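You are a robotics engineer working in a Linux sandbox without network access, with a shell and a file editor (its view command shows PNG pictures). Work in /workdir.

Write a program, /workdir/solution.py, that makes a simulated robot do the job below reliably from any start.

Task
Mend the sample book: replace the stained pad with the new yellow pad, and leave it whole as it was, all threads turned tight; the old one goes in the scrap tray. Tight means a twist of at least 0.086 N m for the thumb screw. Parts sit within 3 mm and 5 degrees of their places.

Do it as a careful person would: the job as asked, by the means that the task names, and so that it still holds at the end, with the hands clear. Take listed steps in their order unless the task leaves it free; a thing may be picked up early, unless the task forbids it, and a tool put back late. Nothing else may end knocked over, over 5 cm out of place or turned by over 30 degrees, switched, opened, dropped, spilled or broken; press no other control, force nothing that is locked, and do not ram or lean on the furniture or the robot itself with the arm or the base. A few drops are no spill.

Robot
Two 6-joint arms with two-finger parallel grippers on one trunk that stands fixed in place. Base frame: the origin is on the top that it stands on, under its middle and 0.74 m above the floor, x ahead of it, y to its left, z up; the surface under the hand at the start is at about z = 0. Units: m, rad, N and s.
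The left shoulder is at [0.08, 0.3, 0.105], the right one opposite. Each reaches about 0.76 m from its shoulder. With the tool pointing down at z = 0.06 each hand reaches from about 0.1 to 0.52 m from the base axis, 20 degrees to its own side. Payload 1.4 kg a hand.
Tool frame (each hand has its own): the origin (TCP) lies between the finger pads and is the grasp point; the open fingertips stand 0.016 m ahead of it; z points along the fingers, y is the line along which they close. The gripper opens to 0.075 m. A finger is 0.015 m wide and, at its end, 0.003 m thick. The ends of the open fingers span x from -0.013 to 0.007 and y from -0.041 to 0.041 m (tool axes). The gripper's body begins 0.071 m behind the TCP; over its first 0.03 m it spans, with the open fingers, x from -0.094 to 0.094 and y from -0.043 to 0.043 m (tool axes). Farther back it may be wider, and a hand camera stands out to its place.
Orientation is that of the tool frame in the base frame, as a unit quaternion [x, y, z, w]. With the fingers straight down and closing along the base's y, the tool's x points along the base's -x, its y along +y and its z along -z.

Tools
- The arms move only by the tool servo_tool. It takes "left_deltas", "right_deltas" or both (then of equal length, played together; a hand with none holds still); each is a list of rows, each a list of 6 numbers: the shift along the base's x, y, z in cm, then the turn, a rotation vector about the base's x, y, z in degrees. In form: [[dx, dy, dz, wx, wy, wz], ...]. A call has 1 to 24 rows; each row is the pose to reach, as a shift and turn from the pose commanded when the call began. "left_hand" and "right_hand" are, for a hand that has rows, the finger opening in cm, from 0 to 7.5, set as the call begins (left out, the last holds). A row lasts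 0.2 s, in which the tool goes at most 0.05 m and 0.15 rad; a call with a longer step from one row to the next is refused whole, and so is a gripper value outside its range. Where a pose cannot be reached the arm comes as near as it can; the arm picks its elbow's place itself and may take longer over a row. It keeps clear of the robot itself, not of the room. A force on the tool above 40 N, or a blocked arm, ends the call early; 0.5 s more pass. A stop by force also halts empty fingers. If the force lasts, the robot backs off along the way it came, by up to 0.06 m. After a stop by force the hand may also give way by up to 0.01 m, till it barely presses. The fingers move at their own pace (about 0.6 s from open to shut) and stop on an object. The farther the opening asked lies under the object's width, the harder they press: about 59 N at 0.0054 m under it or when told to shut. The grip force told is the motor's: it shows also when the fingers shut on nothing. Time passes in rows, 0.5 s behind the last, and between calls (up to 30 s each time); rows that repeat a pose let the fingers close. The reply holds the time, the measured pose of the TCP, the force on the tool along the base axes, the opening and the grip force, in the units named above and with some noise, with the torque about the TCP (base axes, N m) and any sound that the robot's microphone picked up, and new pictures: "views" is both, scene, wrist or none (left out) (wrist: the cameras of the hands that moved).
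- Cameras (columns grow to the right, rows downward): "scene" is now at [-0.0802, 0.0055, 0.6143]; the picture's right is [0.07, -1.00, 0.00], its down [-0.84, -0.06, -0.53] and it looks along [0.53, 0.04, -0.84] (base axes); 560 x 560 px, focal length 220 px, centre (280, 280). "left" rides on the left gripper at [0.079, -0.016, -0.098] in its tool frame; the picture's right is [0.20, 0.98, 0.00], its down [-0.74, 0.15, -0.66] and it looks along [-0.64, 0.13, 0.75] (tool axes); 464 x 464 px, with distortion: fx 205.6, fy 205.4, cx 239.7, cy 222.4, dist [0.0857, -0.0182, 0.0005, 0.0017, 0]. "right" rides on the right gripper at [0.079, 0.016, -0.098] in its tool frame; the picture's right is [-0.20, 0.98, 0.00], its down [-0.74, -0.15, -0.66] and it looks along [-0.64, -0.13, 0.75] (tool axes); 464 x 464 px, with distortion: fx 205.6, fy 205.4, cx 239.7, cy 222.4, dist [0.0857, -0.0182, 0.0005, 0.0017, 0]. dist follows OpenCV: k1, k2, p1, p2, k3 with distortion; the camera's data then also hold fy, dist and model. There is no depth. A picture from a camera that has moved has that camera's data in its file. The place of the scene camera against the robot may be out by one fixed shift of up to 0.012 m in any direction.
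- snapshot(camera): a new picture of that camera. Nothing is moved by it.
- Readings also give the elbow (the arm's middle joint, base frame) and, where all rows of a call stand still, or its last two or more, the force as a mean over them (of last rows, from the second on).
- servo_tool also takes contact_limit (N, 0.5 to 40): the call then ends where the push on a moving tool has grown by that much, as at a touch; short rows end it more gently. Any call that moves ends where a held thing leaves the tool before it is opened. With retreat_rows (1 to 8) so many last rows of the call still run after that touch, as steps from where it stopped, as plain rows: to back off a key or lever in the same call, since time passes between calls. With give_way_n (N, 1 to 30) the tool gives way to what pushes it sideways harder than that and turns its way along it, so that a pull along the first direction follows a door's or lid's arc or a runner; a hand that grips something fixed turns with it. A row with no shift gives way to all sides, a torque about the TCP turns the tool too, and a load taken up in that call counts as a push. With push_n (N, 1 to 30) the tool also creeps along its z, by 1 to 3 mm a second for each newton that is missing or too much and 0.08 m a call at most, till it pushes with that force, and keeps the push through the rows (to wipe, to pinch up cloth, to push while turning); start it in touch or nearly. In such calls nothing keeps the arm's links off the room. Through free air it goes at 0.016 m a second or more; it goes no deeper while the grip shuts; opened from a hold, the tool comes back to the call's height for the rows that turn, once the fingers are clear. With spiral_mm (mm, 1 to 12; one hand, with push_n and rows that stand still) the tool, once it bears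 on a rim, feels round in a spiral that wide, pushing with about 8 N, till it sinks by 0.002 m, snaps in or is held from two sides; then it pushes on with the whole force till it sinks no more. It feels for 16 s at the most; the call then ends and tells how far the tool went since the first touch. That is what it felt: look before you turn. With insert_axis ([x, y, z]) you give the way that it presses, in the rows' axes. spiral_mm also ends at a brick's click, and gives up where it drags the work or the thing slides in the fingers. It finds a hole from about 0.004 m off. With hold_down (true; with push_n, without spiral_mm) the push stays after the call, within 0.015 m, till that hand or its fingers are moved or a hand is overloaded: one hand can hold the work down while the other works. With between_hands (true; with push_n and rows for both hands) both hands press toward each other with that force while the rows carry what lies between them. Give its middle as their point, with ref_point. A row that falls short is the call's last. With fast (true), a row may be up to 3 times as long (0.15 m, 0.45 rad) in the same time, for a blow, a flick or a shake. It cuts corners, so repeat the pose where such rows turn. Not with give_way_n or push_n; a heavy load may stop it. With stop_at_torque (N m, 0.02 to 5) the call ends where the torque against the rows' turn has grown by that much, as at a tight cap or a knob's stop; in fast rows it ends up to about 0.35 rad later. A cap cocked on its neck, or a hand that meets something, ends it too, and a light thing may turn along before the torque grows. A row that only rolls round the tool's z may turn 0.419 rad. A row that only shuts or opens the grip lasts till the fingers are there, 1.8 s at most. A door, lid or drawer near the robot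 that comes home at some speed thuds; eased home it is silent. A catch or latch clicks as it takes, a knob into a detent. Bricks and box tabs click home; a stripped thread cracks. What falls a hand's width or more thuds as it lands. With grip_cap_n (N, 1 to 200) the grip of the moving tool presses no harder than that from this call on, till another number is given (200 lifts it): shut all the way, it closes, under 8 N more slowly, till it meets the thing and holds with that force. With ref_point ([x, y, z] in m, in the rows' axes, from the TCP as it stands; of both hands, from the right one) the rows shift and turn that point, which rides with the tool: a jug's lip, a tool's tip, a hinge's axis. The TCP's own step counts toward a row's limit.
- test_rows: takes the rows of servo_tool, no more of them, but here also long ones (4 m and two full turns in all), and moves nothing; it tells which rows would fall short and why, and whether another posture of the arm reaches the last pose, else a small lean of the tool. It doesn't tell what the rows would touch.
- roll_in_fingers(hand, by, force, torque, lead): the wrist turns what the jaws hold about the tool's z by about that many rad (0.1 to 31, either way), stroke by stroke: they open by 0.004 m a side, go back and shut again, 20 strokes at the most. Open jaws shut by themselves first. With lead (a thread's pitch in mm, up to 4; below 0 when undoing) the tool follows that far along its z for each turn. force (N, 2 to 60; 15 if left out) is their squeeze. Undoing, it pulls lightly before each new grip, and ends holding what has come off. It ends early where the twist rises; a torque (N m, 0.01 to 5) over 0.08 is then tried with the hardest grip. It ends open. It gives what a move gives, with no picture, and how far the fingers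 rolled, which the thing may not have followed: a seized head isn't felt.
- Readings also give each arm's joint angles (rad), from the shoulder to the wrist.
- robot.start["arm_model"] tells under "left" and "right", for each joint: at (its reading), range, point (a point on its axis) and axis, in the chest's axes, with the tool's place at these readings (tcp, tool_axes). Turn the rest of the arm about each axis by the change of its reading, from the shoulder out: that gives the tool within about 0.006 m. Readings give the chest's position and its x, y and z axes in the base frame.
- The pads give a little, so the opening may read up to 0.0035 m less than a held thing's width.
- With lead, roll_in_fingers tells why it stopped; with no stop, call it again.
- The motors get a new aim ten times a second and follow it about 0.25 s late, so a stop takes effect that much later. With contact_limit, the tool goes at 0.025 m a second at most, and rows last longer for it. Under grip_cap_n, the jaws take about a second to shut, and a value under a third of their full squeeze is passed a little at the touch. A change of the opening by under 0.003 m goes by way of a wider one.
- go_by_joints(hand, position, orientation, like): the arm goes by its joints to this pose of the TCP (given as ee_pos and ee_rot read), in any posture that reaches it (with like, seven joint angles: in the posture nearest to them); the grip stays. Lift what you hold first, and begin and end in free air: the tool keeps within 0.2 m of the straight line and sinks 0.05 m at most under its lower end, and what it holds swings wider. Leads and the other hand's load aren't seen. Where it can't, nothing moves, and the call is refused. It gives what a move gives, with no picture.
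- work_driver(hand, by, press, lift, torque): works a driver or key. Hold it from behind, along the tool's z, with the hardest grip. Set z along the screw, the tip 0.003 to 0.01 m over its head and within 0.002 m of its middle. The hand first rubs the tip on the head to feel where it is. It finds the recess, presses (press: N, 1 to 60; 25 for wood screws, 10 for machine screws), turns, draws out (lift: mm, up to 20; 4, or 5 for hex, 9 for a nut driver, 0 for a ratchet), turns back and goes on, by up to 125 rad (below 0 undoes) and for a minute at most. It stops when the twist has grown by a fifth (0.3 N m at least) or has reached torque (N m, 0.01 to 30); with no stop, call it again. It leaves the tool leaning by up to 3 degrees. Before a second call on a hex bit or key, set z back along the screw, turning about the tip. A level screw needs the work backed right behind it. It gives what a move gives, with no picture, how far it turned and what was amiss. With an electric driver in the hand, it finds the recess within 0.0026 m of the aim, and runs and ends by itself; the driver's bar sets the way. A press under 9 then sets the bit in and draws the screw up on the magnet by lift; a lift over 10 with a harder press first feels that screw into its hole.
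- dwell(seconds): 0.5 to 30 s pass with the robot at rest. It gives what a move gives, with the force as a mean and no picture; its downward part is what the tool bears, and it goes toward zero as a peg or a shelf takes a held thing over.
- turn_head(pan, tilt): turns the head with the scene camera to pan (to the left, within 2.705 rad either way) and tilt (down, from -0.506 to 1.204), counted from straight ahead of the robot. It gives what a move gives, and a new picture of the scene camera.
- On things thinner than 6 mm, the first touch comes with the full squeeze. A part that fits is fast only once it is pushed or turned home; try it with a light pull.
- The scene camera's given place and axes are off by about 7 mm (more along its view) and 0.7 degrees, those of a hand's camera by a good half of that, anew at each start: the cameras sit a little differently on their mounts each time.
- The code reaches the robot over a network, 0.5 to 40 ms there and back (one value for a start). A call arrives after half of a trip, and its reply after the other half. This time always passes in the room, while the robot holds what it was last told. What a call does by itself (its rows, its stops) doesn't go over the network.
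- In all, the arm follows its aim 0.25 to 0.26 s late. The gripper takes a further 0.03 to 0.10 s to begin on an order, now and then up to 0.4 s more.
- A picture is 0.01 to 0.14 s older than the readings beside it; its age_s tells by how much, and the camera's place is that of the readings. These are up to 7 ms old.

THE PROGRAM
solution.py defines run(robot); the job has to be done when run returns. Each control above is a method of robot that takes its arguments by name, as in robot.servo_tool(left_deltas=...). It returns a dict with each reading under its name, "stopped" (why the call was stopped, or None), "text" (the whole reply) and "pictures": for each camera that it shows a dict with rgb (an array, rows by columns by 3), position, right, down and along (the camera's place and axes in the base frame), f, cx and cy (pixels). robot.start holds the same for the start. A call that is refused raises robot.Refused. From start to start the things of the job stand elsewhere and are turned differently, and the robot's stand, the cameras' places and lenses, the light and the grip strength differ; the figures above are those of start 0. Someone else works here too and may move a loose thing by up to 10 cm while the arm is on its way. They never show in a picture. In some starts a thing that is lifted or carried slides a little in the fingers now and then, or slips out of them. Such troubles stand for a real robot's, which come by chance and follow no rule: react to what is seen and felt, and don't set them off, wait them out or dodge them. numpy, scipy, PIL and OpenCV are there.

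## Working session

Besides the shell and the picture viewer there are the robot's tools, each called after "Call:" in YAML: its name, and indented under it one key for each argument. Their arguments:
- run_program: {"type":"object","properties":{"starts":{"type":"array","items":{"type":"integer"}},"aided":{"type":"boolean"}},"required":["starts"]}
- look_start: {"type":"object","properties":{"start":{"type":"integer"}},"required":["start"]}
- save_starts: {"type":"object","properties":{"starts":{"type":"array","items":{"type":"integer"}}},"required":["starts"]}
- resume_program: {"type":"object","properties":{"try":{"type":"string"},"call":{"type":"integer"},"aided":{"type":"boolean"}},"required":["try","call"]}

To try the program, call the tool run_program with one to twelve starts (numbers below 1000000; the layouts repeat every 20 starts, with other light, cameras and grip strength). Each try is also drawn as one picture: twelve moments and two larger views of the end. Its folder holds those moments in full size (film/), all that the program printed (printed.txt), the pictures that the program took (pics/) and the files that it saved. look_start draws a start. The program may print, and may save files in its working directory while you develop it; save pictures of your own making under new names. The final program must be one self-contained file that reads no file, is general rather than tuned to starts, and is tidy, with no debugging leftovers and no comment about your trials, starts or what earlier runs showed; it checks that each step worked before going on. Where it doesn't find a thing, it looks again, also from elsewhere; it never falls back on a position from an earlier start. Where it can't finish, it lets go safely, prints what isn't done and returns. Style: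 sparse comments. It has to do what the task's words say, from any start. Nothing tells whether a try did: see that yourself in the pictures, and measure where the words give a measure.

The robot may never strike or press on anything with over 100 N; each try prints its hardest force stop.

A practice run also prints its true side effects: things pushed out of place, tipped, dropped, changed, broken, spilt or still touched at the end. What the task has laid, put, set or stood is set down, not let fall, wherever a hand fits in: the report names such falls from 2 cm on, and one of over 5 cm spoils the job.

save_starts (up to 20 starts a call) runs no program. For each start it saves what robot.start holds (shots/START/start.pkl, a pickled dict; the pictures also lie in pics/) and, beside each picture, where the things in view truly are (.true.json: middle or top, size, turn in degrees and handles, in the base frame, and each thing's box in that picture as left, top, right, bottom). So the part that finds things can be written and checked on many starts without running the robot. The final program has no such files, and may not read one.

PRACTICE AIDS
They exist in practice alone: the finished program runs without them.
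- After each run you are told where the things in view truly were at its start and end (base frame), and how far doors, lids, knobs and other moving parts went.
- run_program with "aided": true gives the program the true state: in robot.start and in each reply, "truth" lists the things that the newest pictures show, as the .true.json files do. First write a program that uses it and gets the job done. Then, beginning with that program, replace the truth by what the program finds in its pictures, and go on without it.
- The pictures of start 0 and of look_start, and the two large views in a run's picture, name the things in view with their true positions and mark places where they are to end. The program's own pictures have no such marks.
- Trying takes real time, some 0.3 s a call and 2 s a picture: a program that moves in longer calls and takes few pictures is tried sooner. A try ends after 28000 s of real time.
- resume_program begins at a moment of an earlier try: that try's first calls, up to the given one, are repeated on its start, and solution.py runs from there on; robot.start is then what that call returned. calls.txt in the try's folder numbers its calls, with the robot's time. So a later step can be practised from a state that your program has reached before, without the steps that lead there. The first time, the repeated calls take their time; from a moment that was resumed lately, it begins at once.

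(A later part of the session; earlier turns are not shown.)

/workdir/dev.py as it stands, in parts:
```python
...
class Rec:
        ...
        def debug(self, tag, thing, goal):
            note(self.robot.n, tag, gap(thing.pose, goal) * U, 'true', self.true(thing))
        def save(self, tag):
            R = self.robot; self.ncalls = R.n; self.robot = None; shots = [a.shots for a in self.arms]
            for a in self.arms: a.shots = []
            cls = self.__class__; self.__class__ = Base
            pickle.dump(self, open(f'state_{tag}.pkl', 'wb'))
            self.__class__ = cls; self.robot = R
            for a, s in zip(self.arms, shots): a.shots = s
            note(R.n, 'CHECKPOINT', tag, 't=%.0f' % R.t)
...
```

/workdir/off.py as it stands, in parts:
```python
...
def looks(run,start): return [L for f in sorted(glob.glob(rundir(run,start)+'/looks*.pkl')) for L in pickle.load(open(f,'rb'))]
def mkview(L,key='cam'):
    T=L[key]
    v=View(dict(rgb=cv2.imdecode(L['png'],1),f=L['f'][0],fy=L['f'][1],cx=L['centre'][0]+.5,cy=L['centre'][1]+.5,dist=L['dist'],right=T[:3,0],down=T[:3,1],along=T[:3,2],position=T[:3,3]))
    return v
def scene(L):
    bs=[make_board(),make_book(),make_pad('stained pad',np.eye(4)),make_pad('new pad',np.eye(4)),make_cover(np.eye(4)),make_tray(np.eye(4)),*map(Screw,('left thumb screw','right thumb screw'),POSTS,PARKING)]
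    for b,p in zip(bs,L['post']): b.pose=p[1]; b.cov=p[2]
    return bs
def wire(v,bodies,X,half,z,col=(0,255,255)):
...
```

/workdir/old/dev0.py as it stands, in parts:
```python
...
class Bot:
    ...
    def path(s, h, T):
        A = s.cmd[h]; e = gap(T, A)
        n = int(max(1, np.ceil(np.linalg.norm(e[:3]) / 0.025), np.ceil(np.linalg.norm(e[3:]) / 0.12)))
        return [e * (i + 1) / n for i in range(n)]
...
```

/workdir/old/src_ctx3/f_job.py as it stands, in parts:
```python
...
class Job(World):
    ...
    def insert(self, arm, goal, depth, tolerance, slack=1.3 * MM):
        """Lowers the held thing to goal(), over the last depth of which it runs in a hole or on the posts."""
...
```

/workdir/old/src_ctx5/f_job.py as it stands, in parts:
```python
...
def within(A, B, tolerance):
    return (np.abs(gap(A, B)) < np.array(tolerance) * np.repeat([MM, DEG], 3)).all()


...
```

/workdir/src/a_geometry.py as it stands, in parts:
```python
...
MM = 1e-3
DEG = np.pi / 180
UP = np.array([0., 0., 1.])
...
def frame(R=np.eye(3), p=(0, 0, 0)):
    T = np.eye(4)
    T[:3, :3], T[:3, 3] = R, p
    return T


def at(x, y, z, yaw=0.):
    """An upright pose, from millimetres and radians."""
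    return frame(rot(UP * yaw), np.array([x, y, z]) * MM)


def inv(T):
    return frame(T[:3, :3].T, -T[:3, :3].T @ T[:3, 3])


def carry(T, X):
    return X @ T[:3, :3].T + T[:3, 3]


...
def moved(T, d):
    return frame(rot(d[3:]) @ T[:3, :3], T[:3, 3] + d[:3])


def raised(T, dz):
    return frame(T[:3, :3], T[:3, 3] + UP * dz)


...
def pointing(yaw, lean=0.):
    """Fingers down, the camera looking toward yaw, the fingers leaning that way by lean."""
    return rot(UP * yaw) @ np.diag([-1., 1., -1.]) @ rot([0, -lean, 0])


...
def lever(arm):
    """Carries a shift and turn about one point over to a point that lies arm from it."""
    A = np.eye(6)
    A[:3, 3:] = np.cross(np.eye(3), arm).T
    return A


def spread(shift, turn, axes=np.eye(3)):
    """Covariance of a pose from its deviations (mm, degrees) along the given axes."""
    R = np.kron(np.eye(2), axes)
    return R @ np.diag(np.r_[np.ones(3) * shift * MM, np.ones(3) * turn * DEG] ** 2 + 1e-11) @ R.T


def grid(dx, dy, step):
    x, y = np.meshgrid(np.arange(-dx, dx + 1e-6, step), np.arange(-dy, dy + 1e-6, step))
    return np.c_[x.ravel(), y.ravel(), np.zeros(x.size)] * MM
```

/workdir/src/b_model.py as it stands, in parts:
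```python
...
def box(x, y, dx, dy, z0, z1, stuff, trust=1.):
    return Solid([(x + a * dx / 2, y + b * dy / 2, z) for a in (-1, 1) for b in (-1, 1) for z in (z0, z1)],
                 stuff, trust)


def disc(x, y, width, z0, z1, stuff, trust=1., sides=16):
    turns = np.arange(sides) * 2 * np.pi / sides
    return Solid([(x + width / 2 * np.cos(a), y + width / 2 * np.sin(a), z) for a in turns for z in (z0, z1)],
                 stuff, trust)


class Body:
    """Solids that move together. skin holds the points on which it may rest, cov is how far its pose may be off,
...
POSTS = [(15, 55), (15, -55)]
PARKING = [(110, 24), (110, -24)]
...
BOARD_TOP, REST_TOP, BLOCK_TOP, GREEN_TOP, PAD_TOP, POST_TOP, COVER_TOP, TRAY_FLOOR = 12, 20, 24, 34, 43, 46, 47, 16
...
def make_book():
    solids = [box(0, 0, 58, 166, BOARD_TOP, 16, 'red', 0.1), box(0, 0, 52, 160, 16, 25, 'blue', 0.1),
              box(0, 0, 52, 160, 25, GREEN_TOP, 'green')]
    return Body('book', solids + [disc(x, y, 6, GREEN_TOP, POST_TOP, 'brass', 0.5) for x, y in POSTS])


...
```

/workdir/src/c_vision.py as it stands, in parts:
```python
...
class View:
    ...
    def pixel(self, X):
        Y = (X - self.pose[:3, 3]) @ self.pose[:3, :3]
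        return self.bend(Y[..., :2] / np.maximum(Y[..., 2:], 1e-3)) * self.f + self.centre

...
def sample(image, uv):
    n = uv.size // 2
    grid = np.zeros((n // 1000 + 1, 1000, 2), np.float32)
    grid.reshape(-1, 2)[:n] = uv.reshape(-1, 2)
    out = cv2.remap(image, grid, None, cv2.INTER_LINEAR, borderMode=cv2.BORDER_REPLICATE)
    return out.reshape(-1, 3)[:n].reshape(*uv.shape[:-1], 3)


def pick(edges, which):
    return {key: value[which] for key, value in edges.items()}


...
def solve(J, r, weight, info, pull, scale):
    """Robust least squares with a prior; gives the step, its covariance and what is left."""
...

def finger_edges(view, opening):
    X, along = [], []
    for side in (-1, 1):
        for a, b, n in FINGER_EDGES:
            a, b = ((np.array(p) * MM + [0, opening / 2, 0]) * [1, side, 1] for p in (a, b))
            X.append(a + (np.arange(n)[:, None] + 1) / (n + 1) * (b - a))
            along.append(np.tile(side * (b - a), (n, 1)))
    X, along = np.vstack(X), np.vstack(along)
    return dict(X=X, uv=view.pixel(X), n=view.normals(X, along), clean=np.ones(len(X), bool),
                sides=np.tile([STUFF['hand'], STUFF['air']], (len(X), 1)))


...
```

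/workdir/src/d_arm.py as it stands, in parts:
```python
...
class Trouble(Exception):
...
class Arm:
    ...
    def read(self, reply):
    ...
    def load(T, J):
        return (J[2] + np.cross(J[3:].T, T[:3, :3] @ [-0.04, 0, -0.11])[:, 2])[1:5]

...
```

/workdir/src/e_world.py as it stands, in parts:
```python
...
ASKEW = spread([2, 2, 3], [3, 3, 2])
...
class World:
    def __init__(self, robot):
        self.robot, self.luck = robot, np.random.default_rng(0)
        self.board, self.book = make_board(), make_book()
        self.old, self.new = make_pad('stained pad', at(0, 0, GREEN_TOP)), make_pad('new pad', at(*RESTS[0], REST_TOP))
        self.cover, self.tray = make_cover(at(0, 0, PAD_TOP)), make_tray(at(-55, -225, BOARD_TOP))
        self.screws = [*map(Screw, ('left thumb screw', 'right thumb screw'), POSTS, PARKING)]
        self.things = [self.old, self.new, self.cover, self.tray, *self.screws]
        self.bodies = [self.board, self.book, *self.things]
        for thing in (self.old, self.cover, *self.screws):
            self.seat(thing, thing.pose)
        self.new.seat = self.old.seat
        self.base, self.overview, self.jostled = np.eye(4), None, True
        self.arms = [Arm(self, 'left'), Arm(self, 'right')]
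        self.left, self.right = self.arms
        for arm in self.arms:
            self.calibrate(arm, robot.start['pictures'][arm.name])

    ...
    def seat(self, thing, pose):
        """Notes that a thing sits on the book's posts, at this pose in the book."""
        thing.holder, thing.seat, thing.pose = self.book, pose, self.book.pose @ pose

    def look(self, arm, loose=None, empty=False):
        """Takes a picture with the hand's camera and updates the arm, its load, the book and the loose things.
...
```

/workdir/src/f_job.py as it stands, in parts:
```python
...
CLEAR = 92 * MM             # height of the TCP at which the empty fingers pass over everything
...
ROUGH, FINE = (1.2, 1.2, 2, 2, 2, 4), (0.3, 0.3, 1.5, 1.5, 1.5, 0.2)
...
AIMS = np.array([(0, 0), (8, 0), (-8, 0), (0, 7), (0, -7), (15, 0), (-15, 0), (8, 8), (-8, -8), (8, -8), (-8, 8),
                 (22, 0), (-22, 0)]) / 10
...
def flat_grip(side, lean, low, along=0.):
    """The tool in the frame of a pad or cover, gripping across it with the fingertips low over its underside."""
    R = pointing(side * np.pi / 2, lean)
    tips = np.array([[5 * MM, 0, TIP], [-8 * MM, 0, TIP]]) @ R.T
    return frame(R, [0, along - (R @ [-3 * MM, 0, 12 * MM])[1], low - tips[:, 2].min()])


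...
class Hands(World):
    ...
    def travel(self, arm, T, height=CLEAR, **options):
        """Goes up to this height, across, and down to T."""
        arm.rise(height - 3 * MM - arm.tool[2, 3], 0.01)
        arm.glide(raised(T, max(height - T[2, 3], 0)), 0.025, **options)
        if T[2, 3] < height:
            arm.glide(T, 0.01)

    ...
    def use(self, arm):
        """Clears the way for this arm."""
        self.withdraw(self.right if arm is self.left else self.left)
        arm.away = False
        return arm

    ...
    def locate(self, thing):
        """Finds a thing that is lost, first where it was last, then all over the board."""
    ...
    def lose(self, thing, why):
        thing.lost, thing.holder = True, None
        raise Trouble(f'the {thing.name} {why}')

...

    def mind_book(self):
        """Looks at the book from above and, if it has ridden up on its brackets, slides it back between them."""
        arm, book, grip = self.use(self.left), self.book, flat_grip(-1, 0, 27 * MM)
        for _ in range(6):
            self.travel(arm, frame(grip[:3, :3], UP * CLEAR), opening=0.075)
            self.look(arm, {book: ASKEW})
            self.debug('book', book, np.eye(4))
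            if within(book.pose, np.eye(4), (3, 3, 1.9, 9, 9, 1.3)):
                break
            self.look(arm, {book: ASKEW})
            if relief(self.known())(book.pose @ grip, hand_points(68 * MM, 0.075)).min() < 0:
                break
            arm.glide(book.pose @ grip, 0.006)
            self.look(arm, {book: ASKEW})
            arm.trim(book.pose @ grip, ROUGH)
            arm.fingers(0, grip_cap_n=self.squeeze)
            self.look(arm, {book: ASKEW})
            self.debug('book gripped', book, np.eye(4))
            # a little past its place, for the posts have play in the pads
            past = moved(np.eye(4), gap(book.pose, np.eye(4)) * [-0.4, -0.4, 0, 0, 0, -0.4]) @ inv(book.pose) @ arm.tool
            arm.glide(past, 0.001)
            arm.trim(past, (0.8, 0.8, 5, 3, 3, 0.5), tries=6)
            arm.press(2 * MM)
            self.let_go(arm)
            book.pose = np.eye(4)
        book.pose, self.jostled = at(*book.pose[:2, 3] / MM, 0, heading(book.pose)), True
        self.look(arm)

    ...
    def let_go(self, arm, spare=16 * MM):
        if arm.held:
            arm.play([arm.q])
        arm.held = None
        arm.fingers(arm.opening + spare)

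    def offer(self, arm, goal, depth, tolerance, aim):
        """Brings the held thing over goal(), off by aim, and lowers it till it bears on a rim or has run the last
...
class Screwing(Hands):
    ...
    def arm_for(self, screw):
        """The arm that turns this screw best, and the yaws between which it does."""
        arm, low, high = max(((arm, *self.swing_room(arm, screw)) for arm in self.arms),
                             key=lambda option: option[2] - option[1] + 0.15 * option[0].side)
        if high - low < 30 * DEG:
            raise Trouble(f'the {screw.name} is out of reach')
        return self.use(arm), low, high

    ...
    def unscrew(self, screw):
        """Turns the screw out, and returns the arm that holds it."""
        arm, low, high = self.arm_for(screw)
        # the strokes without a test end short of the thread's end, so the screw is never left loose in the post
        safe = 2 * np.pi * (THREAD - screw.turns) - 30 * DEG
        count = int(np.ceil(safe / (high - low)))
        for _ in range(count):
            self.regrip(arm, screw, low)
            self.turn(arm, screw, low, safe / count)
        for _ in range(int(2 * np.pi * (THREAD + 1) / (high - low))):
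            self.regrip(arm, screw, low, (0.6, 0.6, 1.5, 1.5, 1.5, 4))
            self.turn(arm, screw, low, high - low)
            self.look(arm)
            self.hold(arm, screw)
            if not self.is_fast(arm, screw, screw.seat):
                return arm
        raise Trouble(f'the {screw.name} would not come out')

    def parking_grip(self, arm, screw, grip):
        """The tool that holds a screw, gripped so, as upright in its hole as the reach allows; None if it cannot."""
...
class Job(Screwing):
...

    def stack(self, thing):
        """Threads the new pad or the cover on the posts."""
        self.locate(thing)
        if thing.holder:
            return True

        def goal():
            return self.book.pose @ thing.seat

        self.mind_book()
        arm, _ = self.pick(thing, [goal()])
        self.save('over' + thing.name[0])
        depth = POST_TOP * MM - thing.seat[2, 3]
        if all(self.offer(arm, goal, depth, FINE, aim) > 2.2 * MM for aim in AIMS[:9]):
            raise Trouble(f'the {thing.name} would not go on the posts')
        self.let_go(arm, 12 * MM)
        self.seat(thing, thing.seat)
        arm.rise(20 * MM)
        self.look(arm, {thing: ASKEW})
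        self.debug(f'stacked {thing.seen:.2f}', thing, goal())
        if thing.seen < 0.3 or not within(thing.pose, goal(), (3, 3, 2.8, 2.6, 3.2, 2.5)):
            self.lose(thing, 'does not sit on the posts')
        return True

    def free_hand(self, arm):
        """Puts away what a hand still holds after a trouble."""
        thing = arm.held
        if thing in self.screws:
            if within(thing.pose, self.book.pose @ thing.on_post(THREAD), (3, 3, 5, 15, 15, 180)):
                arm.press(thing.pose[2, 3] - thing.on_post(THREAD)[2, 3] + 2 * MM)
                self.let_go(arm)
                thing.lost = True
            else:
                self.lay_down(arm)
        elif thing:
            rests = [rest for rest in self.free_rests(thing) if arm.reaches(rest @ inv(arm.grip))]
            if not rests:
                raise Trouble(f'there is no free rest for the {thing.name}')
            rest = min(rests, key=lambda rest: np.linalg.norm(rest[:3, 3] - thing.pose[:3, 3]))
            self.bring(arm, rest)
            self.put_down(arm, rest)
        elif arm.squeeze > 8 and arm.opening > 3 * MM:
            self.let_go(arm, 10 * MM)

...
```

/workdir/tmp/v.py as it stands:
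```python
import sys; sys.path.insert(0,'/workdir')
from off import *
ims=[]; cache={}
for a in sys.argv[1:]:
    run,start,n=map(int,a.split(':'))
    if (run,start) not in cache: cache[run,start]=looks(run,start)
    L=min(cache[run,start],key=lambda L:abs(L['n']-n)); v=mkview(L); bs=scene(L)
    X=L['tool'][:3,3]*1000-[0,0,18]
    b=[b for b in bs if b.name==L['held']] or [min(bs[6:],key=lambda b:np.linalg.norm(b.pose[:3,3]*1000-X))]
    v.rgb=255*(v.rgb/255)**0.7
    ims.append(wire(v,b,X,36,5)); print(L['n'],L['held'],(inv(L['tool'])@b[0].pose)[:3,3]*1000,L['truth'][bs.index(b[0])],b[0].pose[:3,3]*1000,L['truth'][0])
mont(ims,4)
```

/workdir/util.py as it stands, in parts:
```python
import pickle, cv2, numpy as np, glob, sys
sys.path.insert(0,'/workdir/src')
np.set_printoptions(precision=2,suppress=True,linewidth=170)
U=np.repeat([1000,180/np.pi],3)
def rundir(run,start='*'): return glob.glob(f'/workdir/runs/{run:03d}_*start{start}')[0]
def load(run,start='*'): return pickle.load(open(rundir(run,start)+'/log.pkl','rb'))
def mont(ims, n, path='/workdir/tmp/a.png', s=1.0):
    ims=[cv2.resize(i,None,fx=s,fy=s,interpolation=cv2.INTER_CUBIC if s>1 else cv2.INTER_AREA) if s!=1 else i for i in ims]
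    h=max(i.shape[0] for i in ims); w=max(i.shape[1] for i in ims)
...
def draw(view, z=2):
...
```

View /workdir/tmp/a.png

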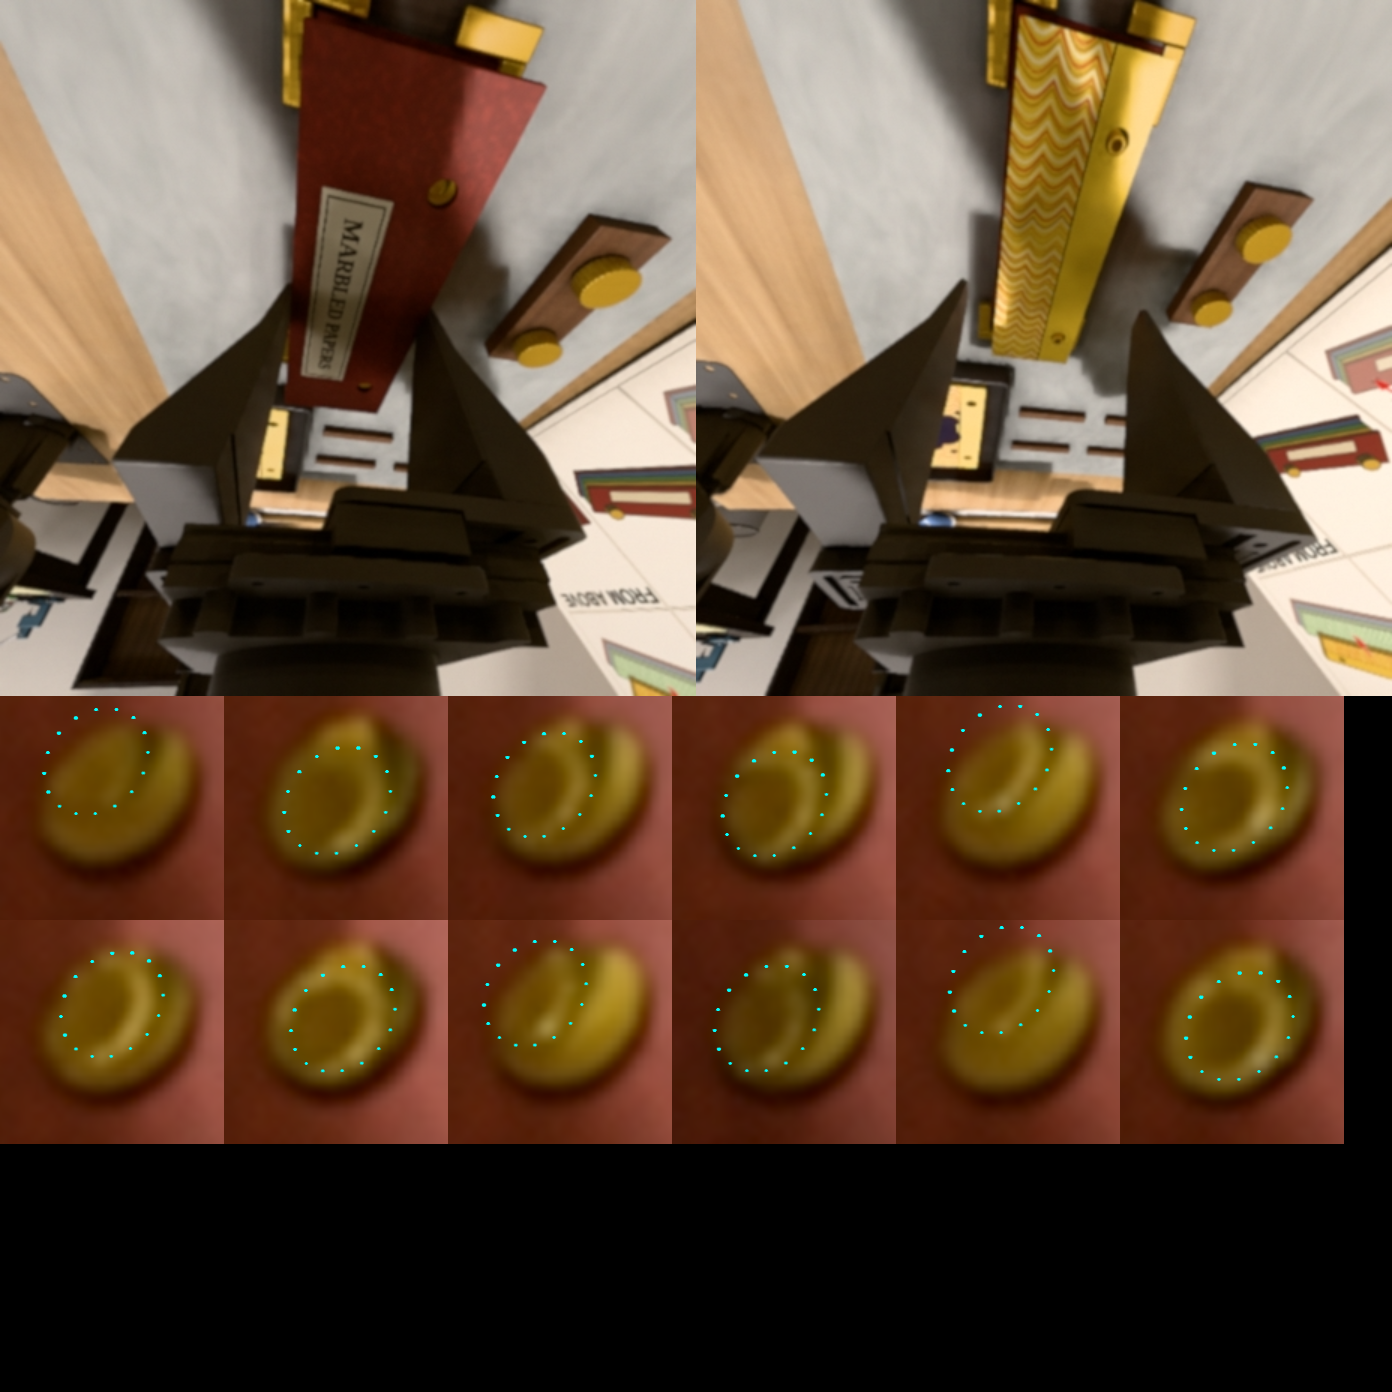

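```bash
cd /workdir; cat > tmp/cv.py <<'E'
import sys,re,glob,numpy as np
def nums(s): return np.array([float(x) for x in re.findall(r'-?\d+\.?\d*',s)])
for run in map(int,sys.argv[1:]):
  for d in sorted(glob.glob(f'/workdir/runs/{run:03d}_*'),key=lambda s:int(s.split('start')[-1])):
    ph=None; out=[]
    for l in open(d+'/notes.txt'):
        m=re.match(r'(\d+) CHECKPOINT (\w+)',l)
        if m: ph=m[2]; continue
        m=re.match(r'(\d+) (down|stacked [\d.]+|tight) \[(.*?)\] true \((.*)\)',l)
        if not m: continue
        g,t=nums(m[3]),nums(m[4])
        if ph=='overc' and m[2]=='down' and t[1]<100:
            h=g[2]+abs(g[3])*.96-g[4]*.26
            out.append(f'{h:.1f}/{g[2]:.1f}:{t[2]:.0f}')
        elif ph=='overc' and m[2][0]=='s': out.append(f'S z{g[2]:.1f} r{g[3]:.1f},{g[4]:.1f}:{t[2]:.0f}')
        elif m[2]=='tight': out.append(f'T{g[2]-47:.1f}:{t[2]:.0f}')
    print(run,d.split('start')[-1],' '.join(out)[:260])
E
python tmp/cv.py 24 26
```

```text
24 0 1.0/0.6:45 S z0.3 r0.2,0.1:45 T-0.3:49 T-0.5:49
24 1 1.4/1.2:46 S z0.3 r0.2,0.4:45 T-1.2:49 T-1.1:49
24 3 1.8/1.0:46 S z0.2 r0.2,-0.1:45 T-0.5:49 T-1.1:49
24 5 0.7/0.7:45 S z0.6 r0.2,0.7:45 T-0.6:49 T1.2:49
24 7 0.6/-0.0:45 S z0.5 r0.3,0.6:45 T-0.4:49
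24 9 0.4/0.3:45 S z0.2 r0.2,0.2:45 T0.4:49 T0.1:49
24 11 
24 13 1.1/0.7:45 S z0.4 r0.5,0.3:45 T0.0:49 T-0.0:49
24 15 1.2/0.9:46 S z0.5 r0.4,0.1:45 T-0.0:49
24 16 1.3/0.9:46 S z0.6 r0.4,1.0:45 T-0.3:49 T-1.2:49
24 18 0.7/0.8:45 S z0.3 r0.2,0.5:45 T-1.8:49 T0.6:49
24 19 1.3/0.9:45 S z0.5 r0.3,0.2:45 T0.4:49 T-0.8:49
26 0 2.4/1.9:47 4.7/2.7:45 3.8/3.2:47 2.4/1.9:47 3.2/2.1:47 3.1/2.7:48 3.2/2.6:47 3.2/2.9:48 3.4/2.7:47 0.6/0.5:45 S z0.2 r0.2,0.0:45 T-0.6:49 T-0.2:49
26 2 0.5/0.5:45 S z0.7 r0.4,1.0:45 T-0.1:49 T-0.9:49
26 4 0.5/0.2:45 S z0.2 r0.1,0.3:45 T2.2:49 T0.3:49
26 6 0.4/0.3:45 S z0.5 r0.4,0.6:45 T0.3:49 T0.6:49
26 7 0.6/0.1:45 S z0.4 r0.4,0.3:45 T-0.5:49 T0.0:49
26 10 2.5/1.6:47 2.6/2.4:48 2.6/1.5:47 2.7/2.5:48 2.7/2.5:48 2.9/2.8:48 2.7/2.6:48 2.7/2.7:48 2.7/2.7:48 2.8/2.7:48 2.7/2.7:48 -0.0/-0.1:45 S z-0.2 r0.1,-0.5:45 T0.1:49 T-0.6:49
26 11 3.2/3.2:48 3.2/3.2:48 0.5/0.6:45 S z0.4 r0.3,0.3:45 T2.7:49 T-0.1:49
26 12 0.6/0.3:45 S z0.5 r0.3,0.6:45 T0.5:49 T-0.4:49
26 14 0.4/0.2:45 S z0.2 r0.2,0.2:45 T0.5:49 T-0.1:49
26 15 3.3/3.3:48 3.2/3.2:48 0.4/0.4:45 S z0.5 r0.2,0.3:45 T-1.0:49 T-0.7:49
26 18 0.3/0.3:45 S z0.2 r0.2,0.2:45 T0.3:49 T0.8:49
26 19 3.5/3.2:48 2.9/1.7:47 3.4/3.2:48 3.2/3.3:48 3.1/3.0:48 3.3/3.3:48 3.5/3.1:48 1.6/1.7:47 S z2.0 r0.3,-1.9:47 T0.1:50 T2.0:52
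```

```bash
cd /workdir; cat > tmp/z.py <<'E'
import sys,re; sys.path.insert(0,'/workdir')
from off import *
ims=[];keep=[]
for s in (0,2,4,6,7,10,11,12,14,15,18,19):
    Ls=looks(26,s); ns=[int(l.split()[0]) for l in open(rundir(26,s)+'/notes.txt') if re.match(r'\d+ book \[',l)]
    cp={l.split()[2]:int(l.split()[0]) for l in open(rundir(26,s)+'/notes.txt') if 'CHECKPOINT' in l}
    for tag in ('old','stacked','covered'):
        n=[k for k in ns if k>cp[tag]][0]+1
        L=min(Ls,key=lambda L:abs(L['n']-n)); keep.append((s,tag,L)); v=mkview(L); bs=scene(L)
        for y,h,z in ((55,14,6),(-55,7,12)):
            X=carry(bs[1].pose,np.array([15,y,46])*MM)*1000
            im=wire(v,[],X,h,z).astype(float); im=(255*(im/np.percentile(im,99)).clip(0,1)).astype(np.uint8)
            ims.append(im)
pickle.dump(keep,open('tmp/posts.pkl','wb'))
mont(ims[:48],6,'tmp/a.png')
E
python tmp/z.py
```

```text
(no output)
```

View /workdir/tmp/a.png

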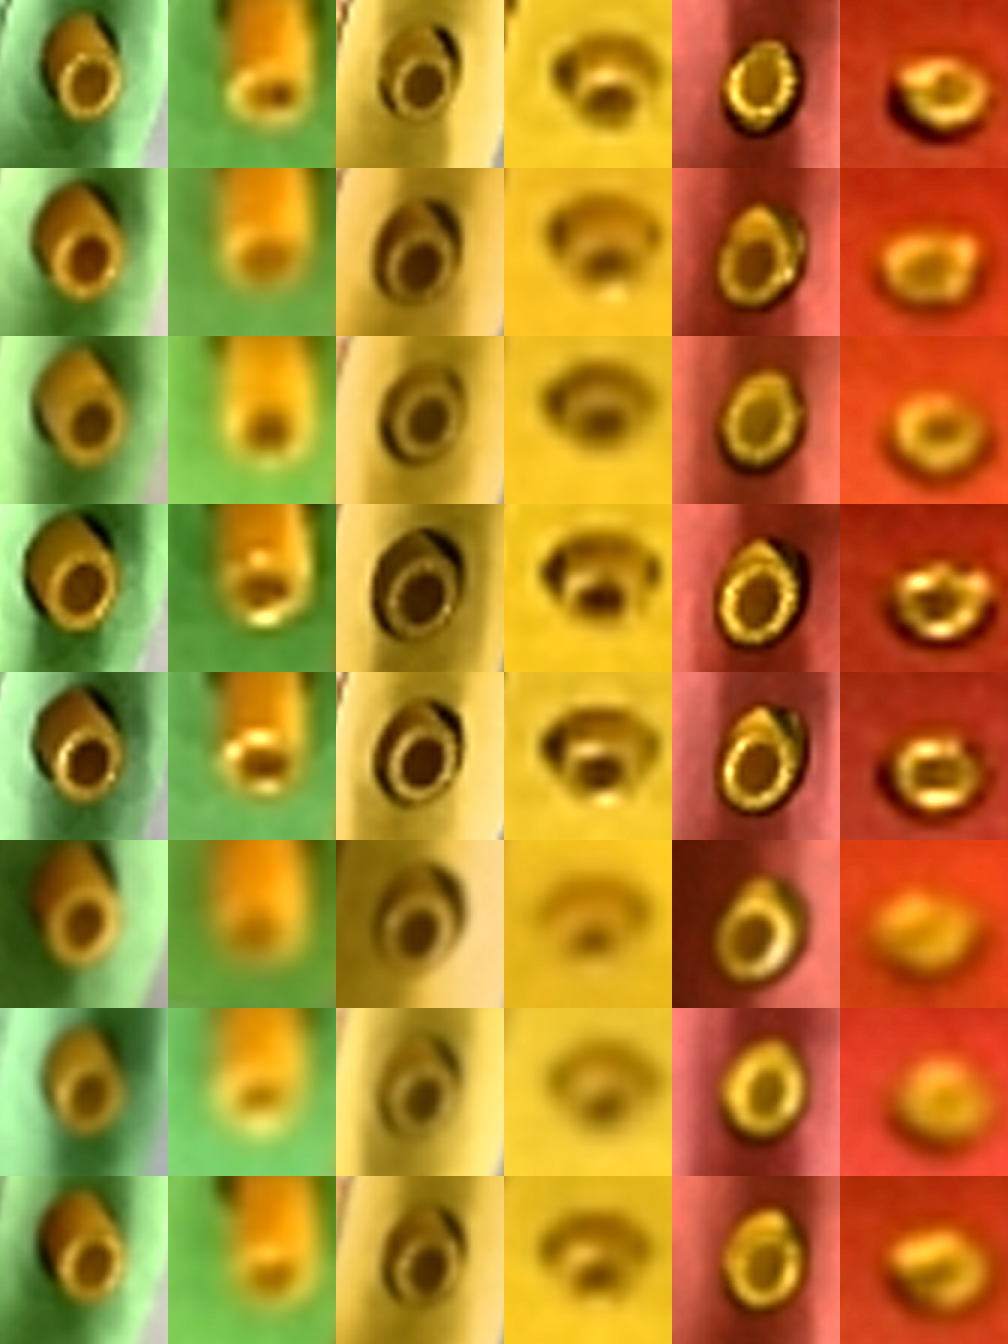

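```bash
cd /workdir; cat > tmp/bore.py <<'E'
import sys,re; sys.path.insert(0,'/workdir')
from off import *
def find_bore(view, mouth, r0=1.3, r1=2.5):
    turns = np.arange(16) * np.pi / 8
    spokes, spots = np.c_[np.cos(turns), np.sin(turns), 0 * turns] * MM, mouth + grid(1.8, 1.8, 0.1)
    inner, outer = (np.log(sample(view.rgb, view.pixel(spots[:, None] + r * spokes))[..., :2].sum(-1) + 10) for r in (r0, r1))
    rise = outer - inner
    score = np.tanh(rise / 0.15).mean(1) + 2*np.minimum(rise[:, :8], rise[:, 8:]).clip(-1,0.3).mean(1)
    k = score.argmax()
    return spots[k] - mouth, score[k], rise[k].mean()
if __name__=='__main__':
  keep=pickle.load(open('tmp/posts.pkl','rb')); ims=[]
  for tag in ('old','stacked','covered'):
    for s,t,L in keep:
        if t!=tag: continue
        v=mkview(L); bs=scene(L); out=[]
        for y,h,z in ((55,14,6),(-55,7,12)):
            X=carry(bs[1].pose,np.array([15,y,46])*MM); d,sc,r=find_bore(v,X); d2=find_bore(v,X,1.6,2.4)[0]
            out.append(f'{d[0]*1e3:5.1f} {d[1]*1e3:5.1f} ({d2[0]*1e3:4.1f} {d2[1]*1e3:4.1f}) s{sc:.2f} r{r:.2f}')
            if tag!='old':
                v2=mkview(L); v2.rgb=v.rgb*(255/np.percentile(wire(v,[],X*1000,h,1),99))
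                ims.append(wire(v2,[Body('b',[disc(0,0,4,-.01,0,'bore',sides=12)],frame(p=X+d))],X*1000,h,z,(0,0,255)))
        print(tag,s,' | '.join(out), (gap(bs[1].pose,np.eye(4))*U)[[0,1,5]])
  mont(ims,8)
E
python tmp/bore.py
```

```text
old 0  -0.4   0.3 (-0.4  0.3) s1.60 r0.54 |   0.1   0.7 ( 0.1  0.7) s1.37 r0.26 [-0.34 -0.6  -0.46]
old 2  -0.5  -0.1 (-0.4  0.0) s1.60 r0.68 |  -0.5   0.1 (-0.5  0.1) s0.98 r0.16 [ 0.89 -0.32 -0.03]
old 4   0.1   0.2 ( 0.1  0.2) s1.60 r0.64 |   0.2   0.6 ( 0.1  0.7) s1.50 r0.29 [-1.07 -0.77 -0.1 ]
old 6  -0.6   0.1 (-0.6  0.0) s1.60 r0.71 |  -0.2   0.5 (-0.3  0.4) s1.47 r0.32 [ 0.05 -0.89 -0.  ]
old 7  -0.3  -0.4 (-0.3 -0.2) s1.60 r0.94 |  -0.2   0.1 (-0.1  0.2) s1.57 r0.40 [-0.5  -0.4  -0.18]
old 10  -0.7   0.4 (-0.7  0.4) s1.60 r0.55 |  -0.9   0.8 (-0.9  0.5) s0.65 r0.10 [ 1.3  -0.73  0.01]
old 11  -0.6   0.6 (-0.6  0.5) s1.56 r0.36 |  -0.4   0.7 (-0.4  0.6) s0.91 r0.13 [-0.4  -0.84 -0.11]
old 12   0.4   0.2 ( 0.2  0.4) s1.59 r0.51 |   0.4   0.3 ( 0.4  0.3) s0.94 r0.15 [-0.04 -0.63  0.04]
old 14  -0.3   0.1 (-0.2  0.2) s1.60 r0.63 |  -0.7   0.3 (-0.6  0.4) s1.56 r0.36 [ 0.86 -0.68  0.09]
old 15  -0.9   0.4 (-0.8  0.4) s1.60 r1.02 |  -0.3   0.6 (-0.3  0.7) s1.30 r0.24 [ 0.29 -0.99 -0.1 ]
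old 18  -0.8   0.2 (-0.8  0.2) s1.59 r0.43 |  -0.3   0.2 (-0.3  0.2) s1.23 r0.19 [-0.39 -0.72 -0.08]
old 19  -0.3   0.5 (-0.3  0.7) s1.60 r0.95 |  -0.5   1.0 (-0.4  1.1) s1.45 r0.31 [-0.6  -1.23 -0.11]
stacked 0  -0.2   0.2 (-0.1  0.1) s1.60 r0.67 |   0.3   0.1 ( 0.4  0.1) s1.56 r0.40 [-0.74 -0.21 -0.67]
stacked 2   0.1  -0.7 ( 0.1 -0.6) s1.60 r0.66 |   0.2  -0.8 ( 0.4 -0.8) s1.51 r0.29 [ 0.26  0.52 -0.15]
stacked 4   0.1   0.3 ( 0.1  0.3) s1.60 r0.62 |   0.5   0.1 ( 0.3  0.2) s1.52 r0.30 [-1.18 -0.9  -0.08]
stacked 6   0.1  -0.5 ( 0.1 -0.5) s1.60 r0.81 |   0.1  -0.4 ( 0.2 -0.4) s1.60 r0.56 [-0.61 -0.1  -0.03]
stacked 7  -0.2  -0.3 (-0.2 -0.3) s1.60 r1.02 |   0.1  -0.1 ( 0.1 -0.1) s1.60 r0.52 [-0.5   0.17 -0.16]
stacked 10  -0.3  -0.6 (-0.3 -0.6) s1.60 r0.58 |  -0.4  -0.8 (-0.3 -0.7) s1.19 r0.19 [1.04 0.3  0.06]
stacked 11   0.0  -0.4 ( 0.1 -0.4) s1.60 r0.48 |   0.3  -1.0 ( 0.3 -0.8) s1.26 r0.21 [-0.69  0.32 -0.14]
stacked 12   0.2  -0.5 ( 0.2 -0.3) s1.60 r0.58 |   0.2  -0.5 ( 0.2 -0.6) s1.39 r0.26 [0.03 0.29 0.01]
stacked 14  -0.1  -0.3 (-0.1 -0.3) s1.60 r0.58 |  -0.3  -0.3 (-0.4 -0.3) s1.58 r0.38 [ 0.66 -0.05  0.09]
stacked 15  -0.3  -0.6 (-0.4 -0.6) s1.60 r1.02 |   0.1  -0.7 ( 0.1 -0.7) s1.57 r0.34 [-0.24  0.61 -0.18]
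stacked 18  -0.2  -0.5 (-0.1 -0.5) s1.60 r0.48 |   0.5  -0.6 ( 0.5 -0.6) s1.34 r0.23 [-0.7  -0.07 -0.13]
stacked 19  -0.8   1.2 (-0.6  1.1) s1.60 r0.96 |  -0.6   1.3 (-0.5  1.2) s1.57 r0.35 [-0.39 -1.48 -0.25]
covered 0  -0.2   0.6 (-0.3  0.6) s1.39 r0.41 |   0.6   0.8 ( 0.5  0.7) s1.09 r0.21 [-0.46 -0.32 -0.76]
covered 2  -0.2  -0.5 (-0.2 -0.5) s1.59 r0.50 |  -0.3   0.0 (-0.2  0.0) s0.98 r0.17 [ 0.51  0.34 -0.11]
covered 4  -0.1   0.4 (-0.1  0.4) s1.57 r0.38 |  -0.4   0.6 (-0.4  0.6) s1.19 r0.19 [-1.   -0.77  0.02]
covered 6   0.2  -0.6 ( 0.2 -0.6) s1.60 r0.75 |   0.1  -0.4 ( 0.1 -0.4) s1.53 r0.41 [-0.69  0.02  0.03]
covered 7   0.0  -0.7 ( 0.0 -0.6) s1.60 r0.71 |   0.3  -0.5 ( 0.4 -0.3) s1.42 r0.40 [-1.08  0.78 -0.45]
covered 10  -0.4  -0.8 (-0.4 -0.5) s1.57 r0.50 |  -0.7   0.0 (-0.6  0.1) s0.06 r0.01 [0.94 0.2  0.06]
covered 11   0.2   0.3 ( 0.2  0.4) s1.59 r0.43 |  -1.8  -1.8 (-1.8 -1.8) s0.05 r0.02 [-1.07 -0.29 -0.29]
covered 12   0.7  -0.3 ( 0.5 -0.3) s1.56 r0.38 |   0.1  -0.2 (-1.8 -1.8) s0.61 r0.10 [-0.09  0.3   0.08]
covered 14   0.1  -0.4 (-0.2 -0.4) s1.55 r0.40 |  -0.4  -0.2 (-0.4 -0.2) s1.56 r0.38 [0.44 0.33 0.14]
covered 15  -0.3  -0.2 (-0.4 -0.3) s1.60 r0.74 |   0.5   0.0 ( 0.4  0.0) s1.05 r0.16 [-0.27  0.29 -0.31]
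covered 18   0.2  -0.6 ( 0.0 -0.6) s1.44 r0.31 |   0.2  -0.1 ( 0.3  0.0) s1.16 r0.18 [-0.83  0.17 -0.15]
covered 19   0.7   0.8 ( 0.5  0.7) s0.95 r0.31 |   1.4   1.8 ( 1.4  1.8) s0.53 r0.11 [-0.89 -0.99 -0.38]
```

View /workdir/tmp/a.png

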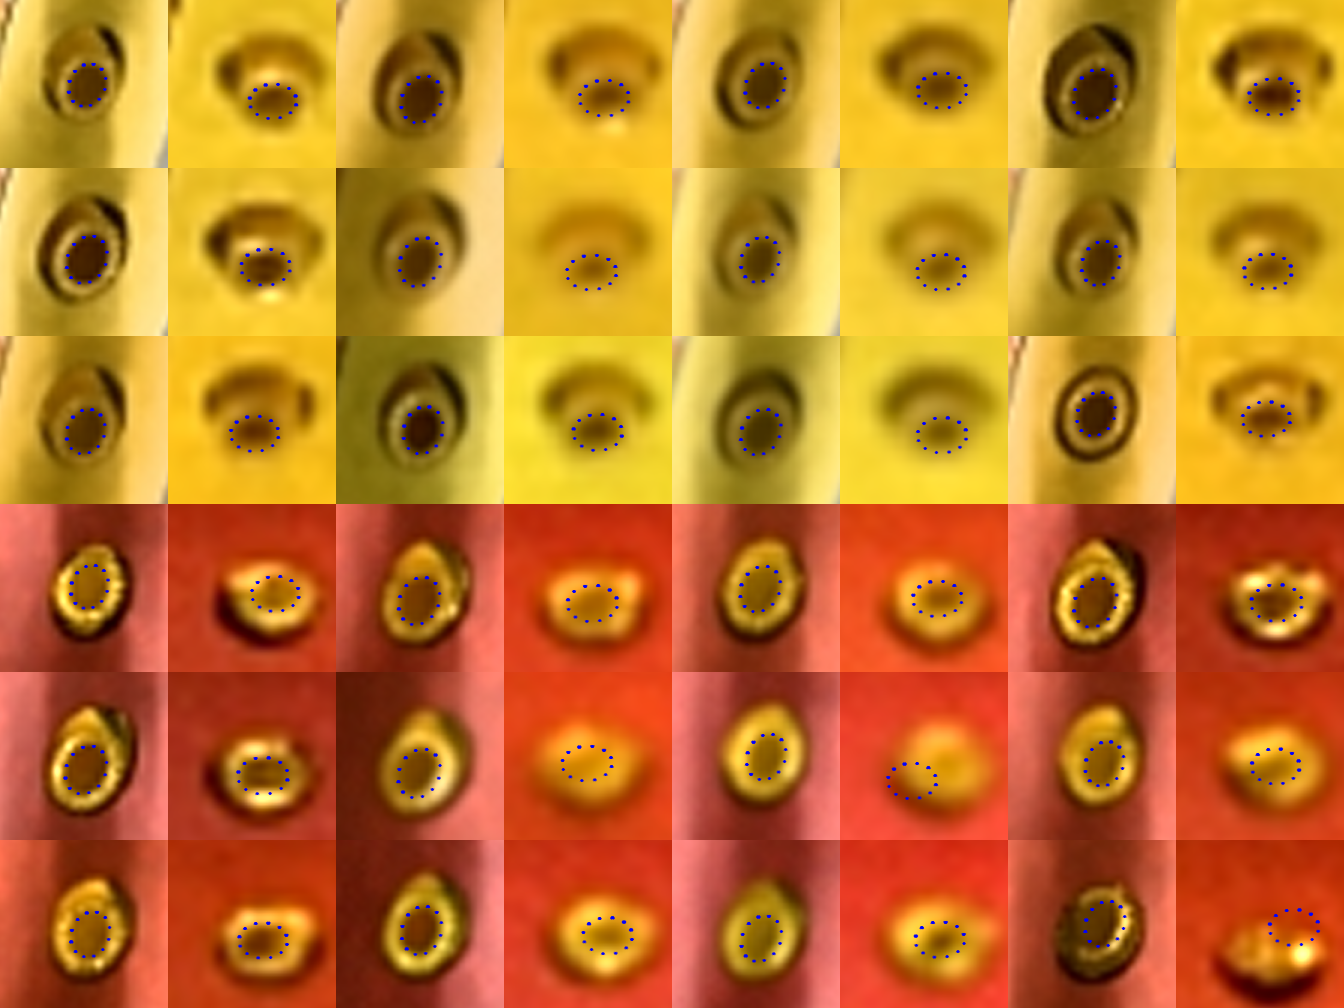

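```bash
cd /workdir; python - <<'E'
import re
def sub(f,a,b,n=1):
    s=open(f).read(); assert s.count(a)>=1,(f,a); 
    if n==1: assert s.count(a)==1,(f,a,s.count(a))
    open(f,'w').write(s.replace(a,b))
B,C,E_,F='src/b_model.py','src/c_vision.py','src/e_world.py','src/f_job.py'
sub(B,"""    solids = [box(0, 0, 58, 166, BOARD_TOP, 16, 'red', 0.1), box(0, 0, 52, 160, 16, 25, 'blue', 0.1),
              box(0, 0, 52, 160, 25, GREEN_TOP, 'green')]
    return Body('book', solids + [disc(x, y, 6, GREEN_TOP, POST_TOP, 'brass', 0.5) for x, y in POSTS])
""","""    posts = [disc(x, y, 6, GREEN_TOP, POST_TOP, 'brass', 0.5) for x, y in POSTS]
    return Body('book', [box(0, 0, 58, 166, BOARD_TOP, 16, 'red', 0.1), *posts])


def make_sound_pads():
    return Body('sound pads', [box(0, 0, 52, 160, 16, 25, 'blue', 0.1), box(0, 0, 52, 160, 25, GREEN_TOP, 'green')])
""")
sub(E_,"""        self.things = [self.old, self.new, self.cover, self.tray, *self.screws]
        self.bodies = [self.board, self.book, *self.things]
        for thing in (self.old, self.cover, *self.screws):
""","""        sound = make_sound_pads()
        self.things = [self.old, self.new, self.cover, self.tray, *self.screws, sound]
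        self.bodies = [self.board, self.book, *self.things]
        for thing in (sound, self.old, self.cover, *self.screws):
""")
sub(C,'''def finger_edges(view, opening):''','''def find_bore(view, mouth):
    """Where the dark bore of a post shows, as a shift in the pose that its mouth should have; None if it does not."""
    turns, shifts = np.arange(16) * np.pi / 8, grid(2, 2, 0.1)
    spokes = np.c_[np.cos(turns), np.sin(turns), 0 * turns] * MM
    bore, rim = (sample(view.rgb, view.pixel(carry(mouth, shifts[:, None] + r * spokes)))[..., :2].sum(-1) + 10
                 for r in (1.4, 2.5))
    rise = np.log(rim / bore)
    score = np.tanh(rise / 0.2).mean(1) + 2 * np.minimum(rise[:, :8], rise[:, 8:]).clip(-1, 0.4).mean(1)
    return shifts[score > score.max() - 0.05].mean(0) if score.max() > 0.7 else None


def finger_edges(view, opening):''')
sub(F,'''    def mind_book(self):
        """Looks at the book from above and, if it has ridden up on its brackets, slides it back between them."""
        arm, book, grip = self.use(self.left), self.book, flat_grip(-1, 0, 27 * MM)
        for _ in range(6):
            self.travel(arm, frame(grip[:3, :3], UP * CLEAR), opening=0.075)
            self.look(arm, {book: ASKEW})
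''','''    def look_at_book(self, loose=None, y=0., height=CLEAR):
        self.travel(self.use(self.left), frame(pointing(-90 * DEG), [0, y, height]), height, opening=0.075)
        return self.look(self.left, loose)

    def sight_posts(self, posts):
        """Corrects the book's pose by the bores of these posts, which have play in what lies on them."""
        info, pull = np.linalg.inv(spread([1, 1, 0], [0, 0, 0.7])), np.zeros(6)
        for x, y in sorted(posts):
            mouth = at(x, y, POST_TOP)
            view = self.look_at_book(y=min(y, 0) * MM)
            shift = find_bore(view, self.book.pose @ mouth)
            self.debug(f'bore {y} {shift if shift is None else shift * 1000}', self.book, np.eye(4))
            if shift is not None:
                J = lever(mouth[:3, 3])[:2] / (0.2 * MM)
                info, pull = info + J.T @ J, pull + J.T @ shift[:2] / (0.2 * MM)
        self.book.pose = self.book.pose @ moved(np.eye(4), np.linalg.solve(info, pull))
        for thing in self.things:
            if thing.holder:
                self.seat(thing, raised(inv(self.book.pose) @ thing.pose, 0))

    def mind_book(self):
        """Looks at the book from above and, if it has ridden up on its brackets, slides it back between them."""
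        arm, book, grip = self.left, self.book, flat_grip(-1, 0, 27 * MM)
        for _ in range(6):
            self.look_at_book({book: ASKEW})
''')
sub(F,'''        self.book.pose = self.book.pose @ moved(np.eye(4), np.linalg.solve(info, pull))
        for thing in self.things:
            if thing.holder:
                self.seat(thing, raised(inv(self.book.pose) @ thing.pose, 0))
''','''        correction = moved(np.eye(4), np.linalg.solve(info, pull))
        self.book.pose = self.book.pose @ correction
        for thing in self.things:
            if thing.holder:
                self.seat(thing, inv(correction) @ thing.seat)
''')
sub(F,'''        arm, low, high = self.arm_for(screw)
        first = self.parking_grip(''','''        self.sight_posts([screw.post])
        arm, low, high = self.arm_for(screw)
        first = self.parking_grip(''')
a=open(F).read(); i=a.index('    def stack(self, thing):'); j=a.index('    def free_hand(self, arm):')
a=a[:i]+'''    def stack(self, thing):
        """Threads the new pad or the cover on the posts."""
        def goal():
            return raised(self.book.pose, level)

        level = thing.seat[2, 3]
        self.locate(thing)
        if not thing.holder:
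            self.mind_book()
            self.sight_posts(POSTS)
            arm, _ = self.pick(thing, [goal()])
            self.save('over' + thing.name[0])
            if all(self.offer(arm, goal, POST_TOP * MM - level, FINE, aim) > 2 * MM for aim in AIMS[:5]):
                raise Trouble(f'the {thing.name} would not go on the posts')
            self.let_go(arm, 12 * MM)
            self.seat(thing, inv(self.book.pose) @ goal())
            arm.rise(20 * MM)
        self.look_at_book({thing: ASKEW}, height=80 * MM)
        self.debug(f'stacked {thing.seen:.2f}', thing, goal())
        if thing.seen < 0.3 or not within(thing.pose, goal(), (3, 3, 2.8, 2.6, 3.2, 2.5)):
            self.lose(thing, 'does not sit on the posts')
        if thing is self.cover and thing.pose[2, 3] > level + 1.3 * MM:
            thing.holder = None
            raise Trouble('the cover lies on top of a post')
        return True

'''+a[j:]
open(F,'w').write(a)
sub('off.py',"*map(Screw,('left thumb screw','right thumb screw'),POSTS,PARKING)]","*map(Screw,('left thumb screw','right thumb screw'),POSTS,PARKING),make_sound_pads()]")
sub('tmp/v.py',"bs[6:]","bs[6:8]")
E
sed -i 's/find_bore(v,X)/XX/' tmp/bore.py; cat > tmp/bore.py <<'E'
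import sys,re; sys.path.insert(0,'/workdir')
from off import *
keep=pickle.load(open('tmp/posts.pkl','rb'))
for tag in ('stacked','covered'):
    for s,t,L in keep:
        if t!=tag: continue
        v=mkview(L); bs=scene(L); r=[find_bore(v,bs[1].pose@at(15,y,46)) for y in (55,-55)]
        print(tag,s,*[None if d is None else d[:2]*1e3 for d in r])
E
python tmp/bore.py; grep -n "holder" src/*.py | wc -l
```

```text
stacked 0 [-0.11  0.1 ] [0.45 0.06]
stacked 2 [ 0.07 -0.66] [ 0.33 -0.79]
stacked 4 [0.09 0.3 ] [0.36 0.11]
stacked 6 [ 0.13 -0.54] [ 0.08 -0.39]
stacked 7 [-0.17 -0.26] [ 0.09 -0.37]
stacked 10 [-0.33 -0.63] [-0.36 -0.7 ]
stacked 11 [ 0.06 -0.42] [ 0.31 -0.88]
stacked 12 [ 0.22 -0.36] [ 0.2  -0.44]
stacked 14 [-0.11 -0.28] [-0.33 -0.23]
stacked 15 [-0.4  -0.62] [ 0.1  -0.72]
stacked 18 [-0.12 -0.51] [ 0.5  -0.64]
stacked 19 [-0.72  1.14] [-0.52  1.23]
covered 0 [-0.28  0.48] [0.66 0.74]
covered 2 [-0.15 -0.49] [-0.2   0.01]
covered 4 [-0.07  0.29] [-0.35  0.63]
covered 6 [ 0.14 -0.61] [ 0.04 -0.34]
covered 7 [-0.01 -0.64] [ 0.31 -0.29]
covered 10 [-0.41 -0.5 ] None
covered 11 [0.21 0.34] None
covered 12 [ 0.45 -0.31] None
covered 14 [-0.08 -0.43] [-0.41 -0.3 ]
covered 15 [-0.4  -0.26] [0.48 0.02]
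covered 18 [ 0.11 -0.61] [ 0.31 -0.09]
covered 19 [0.51 0.74] None
17
```

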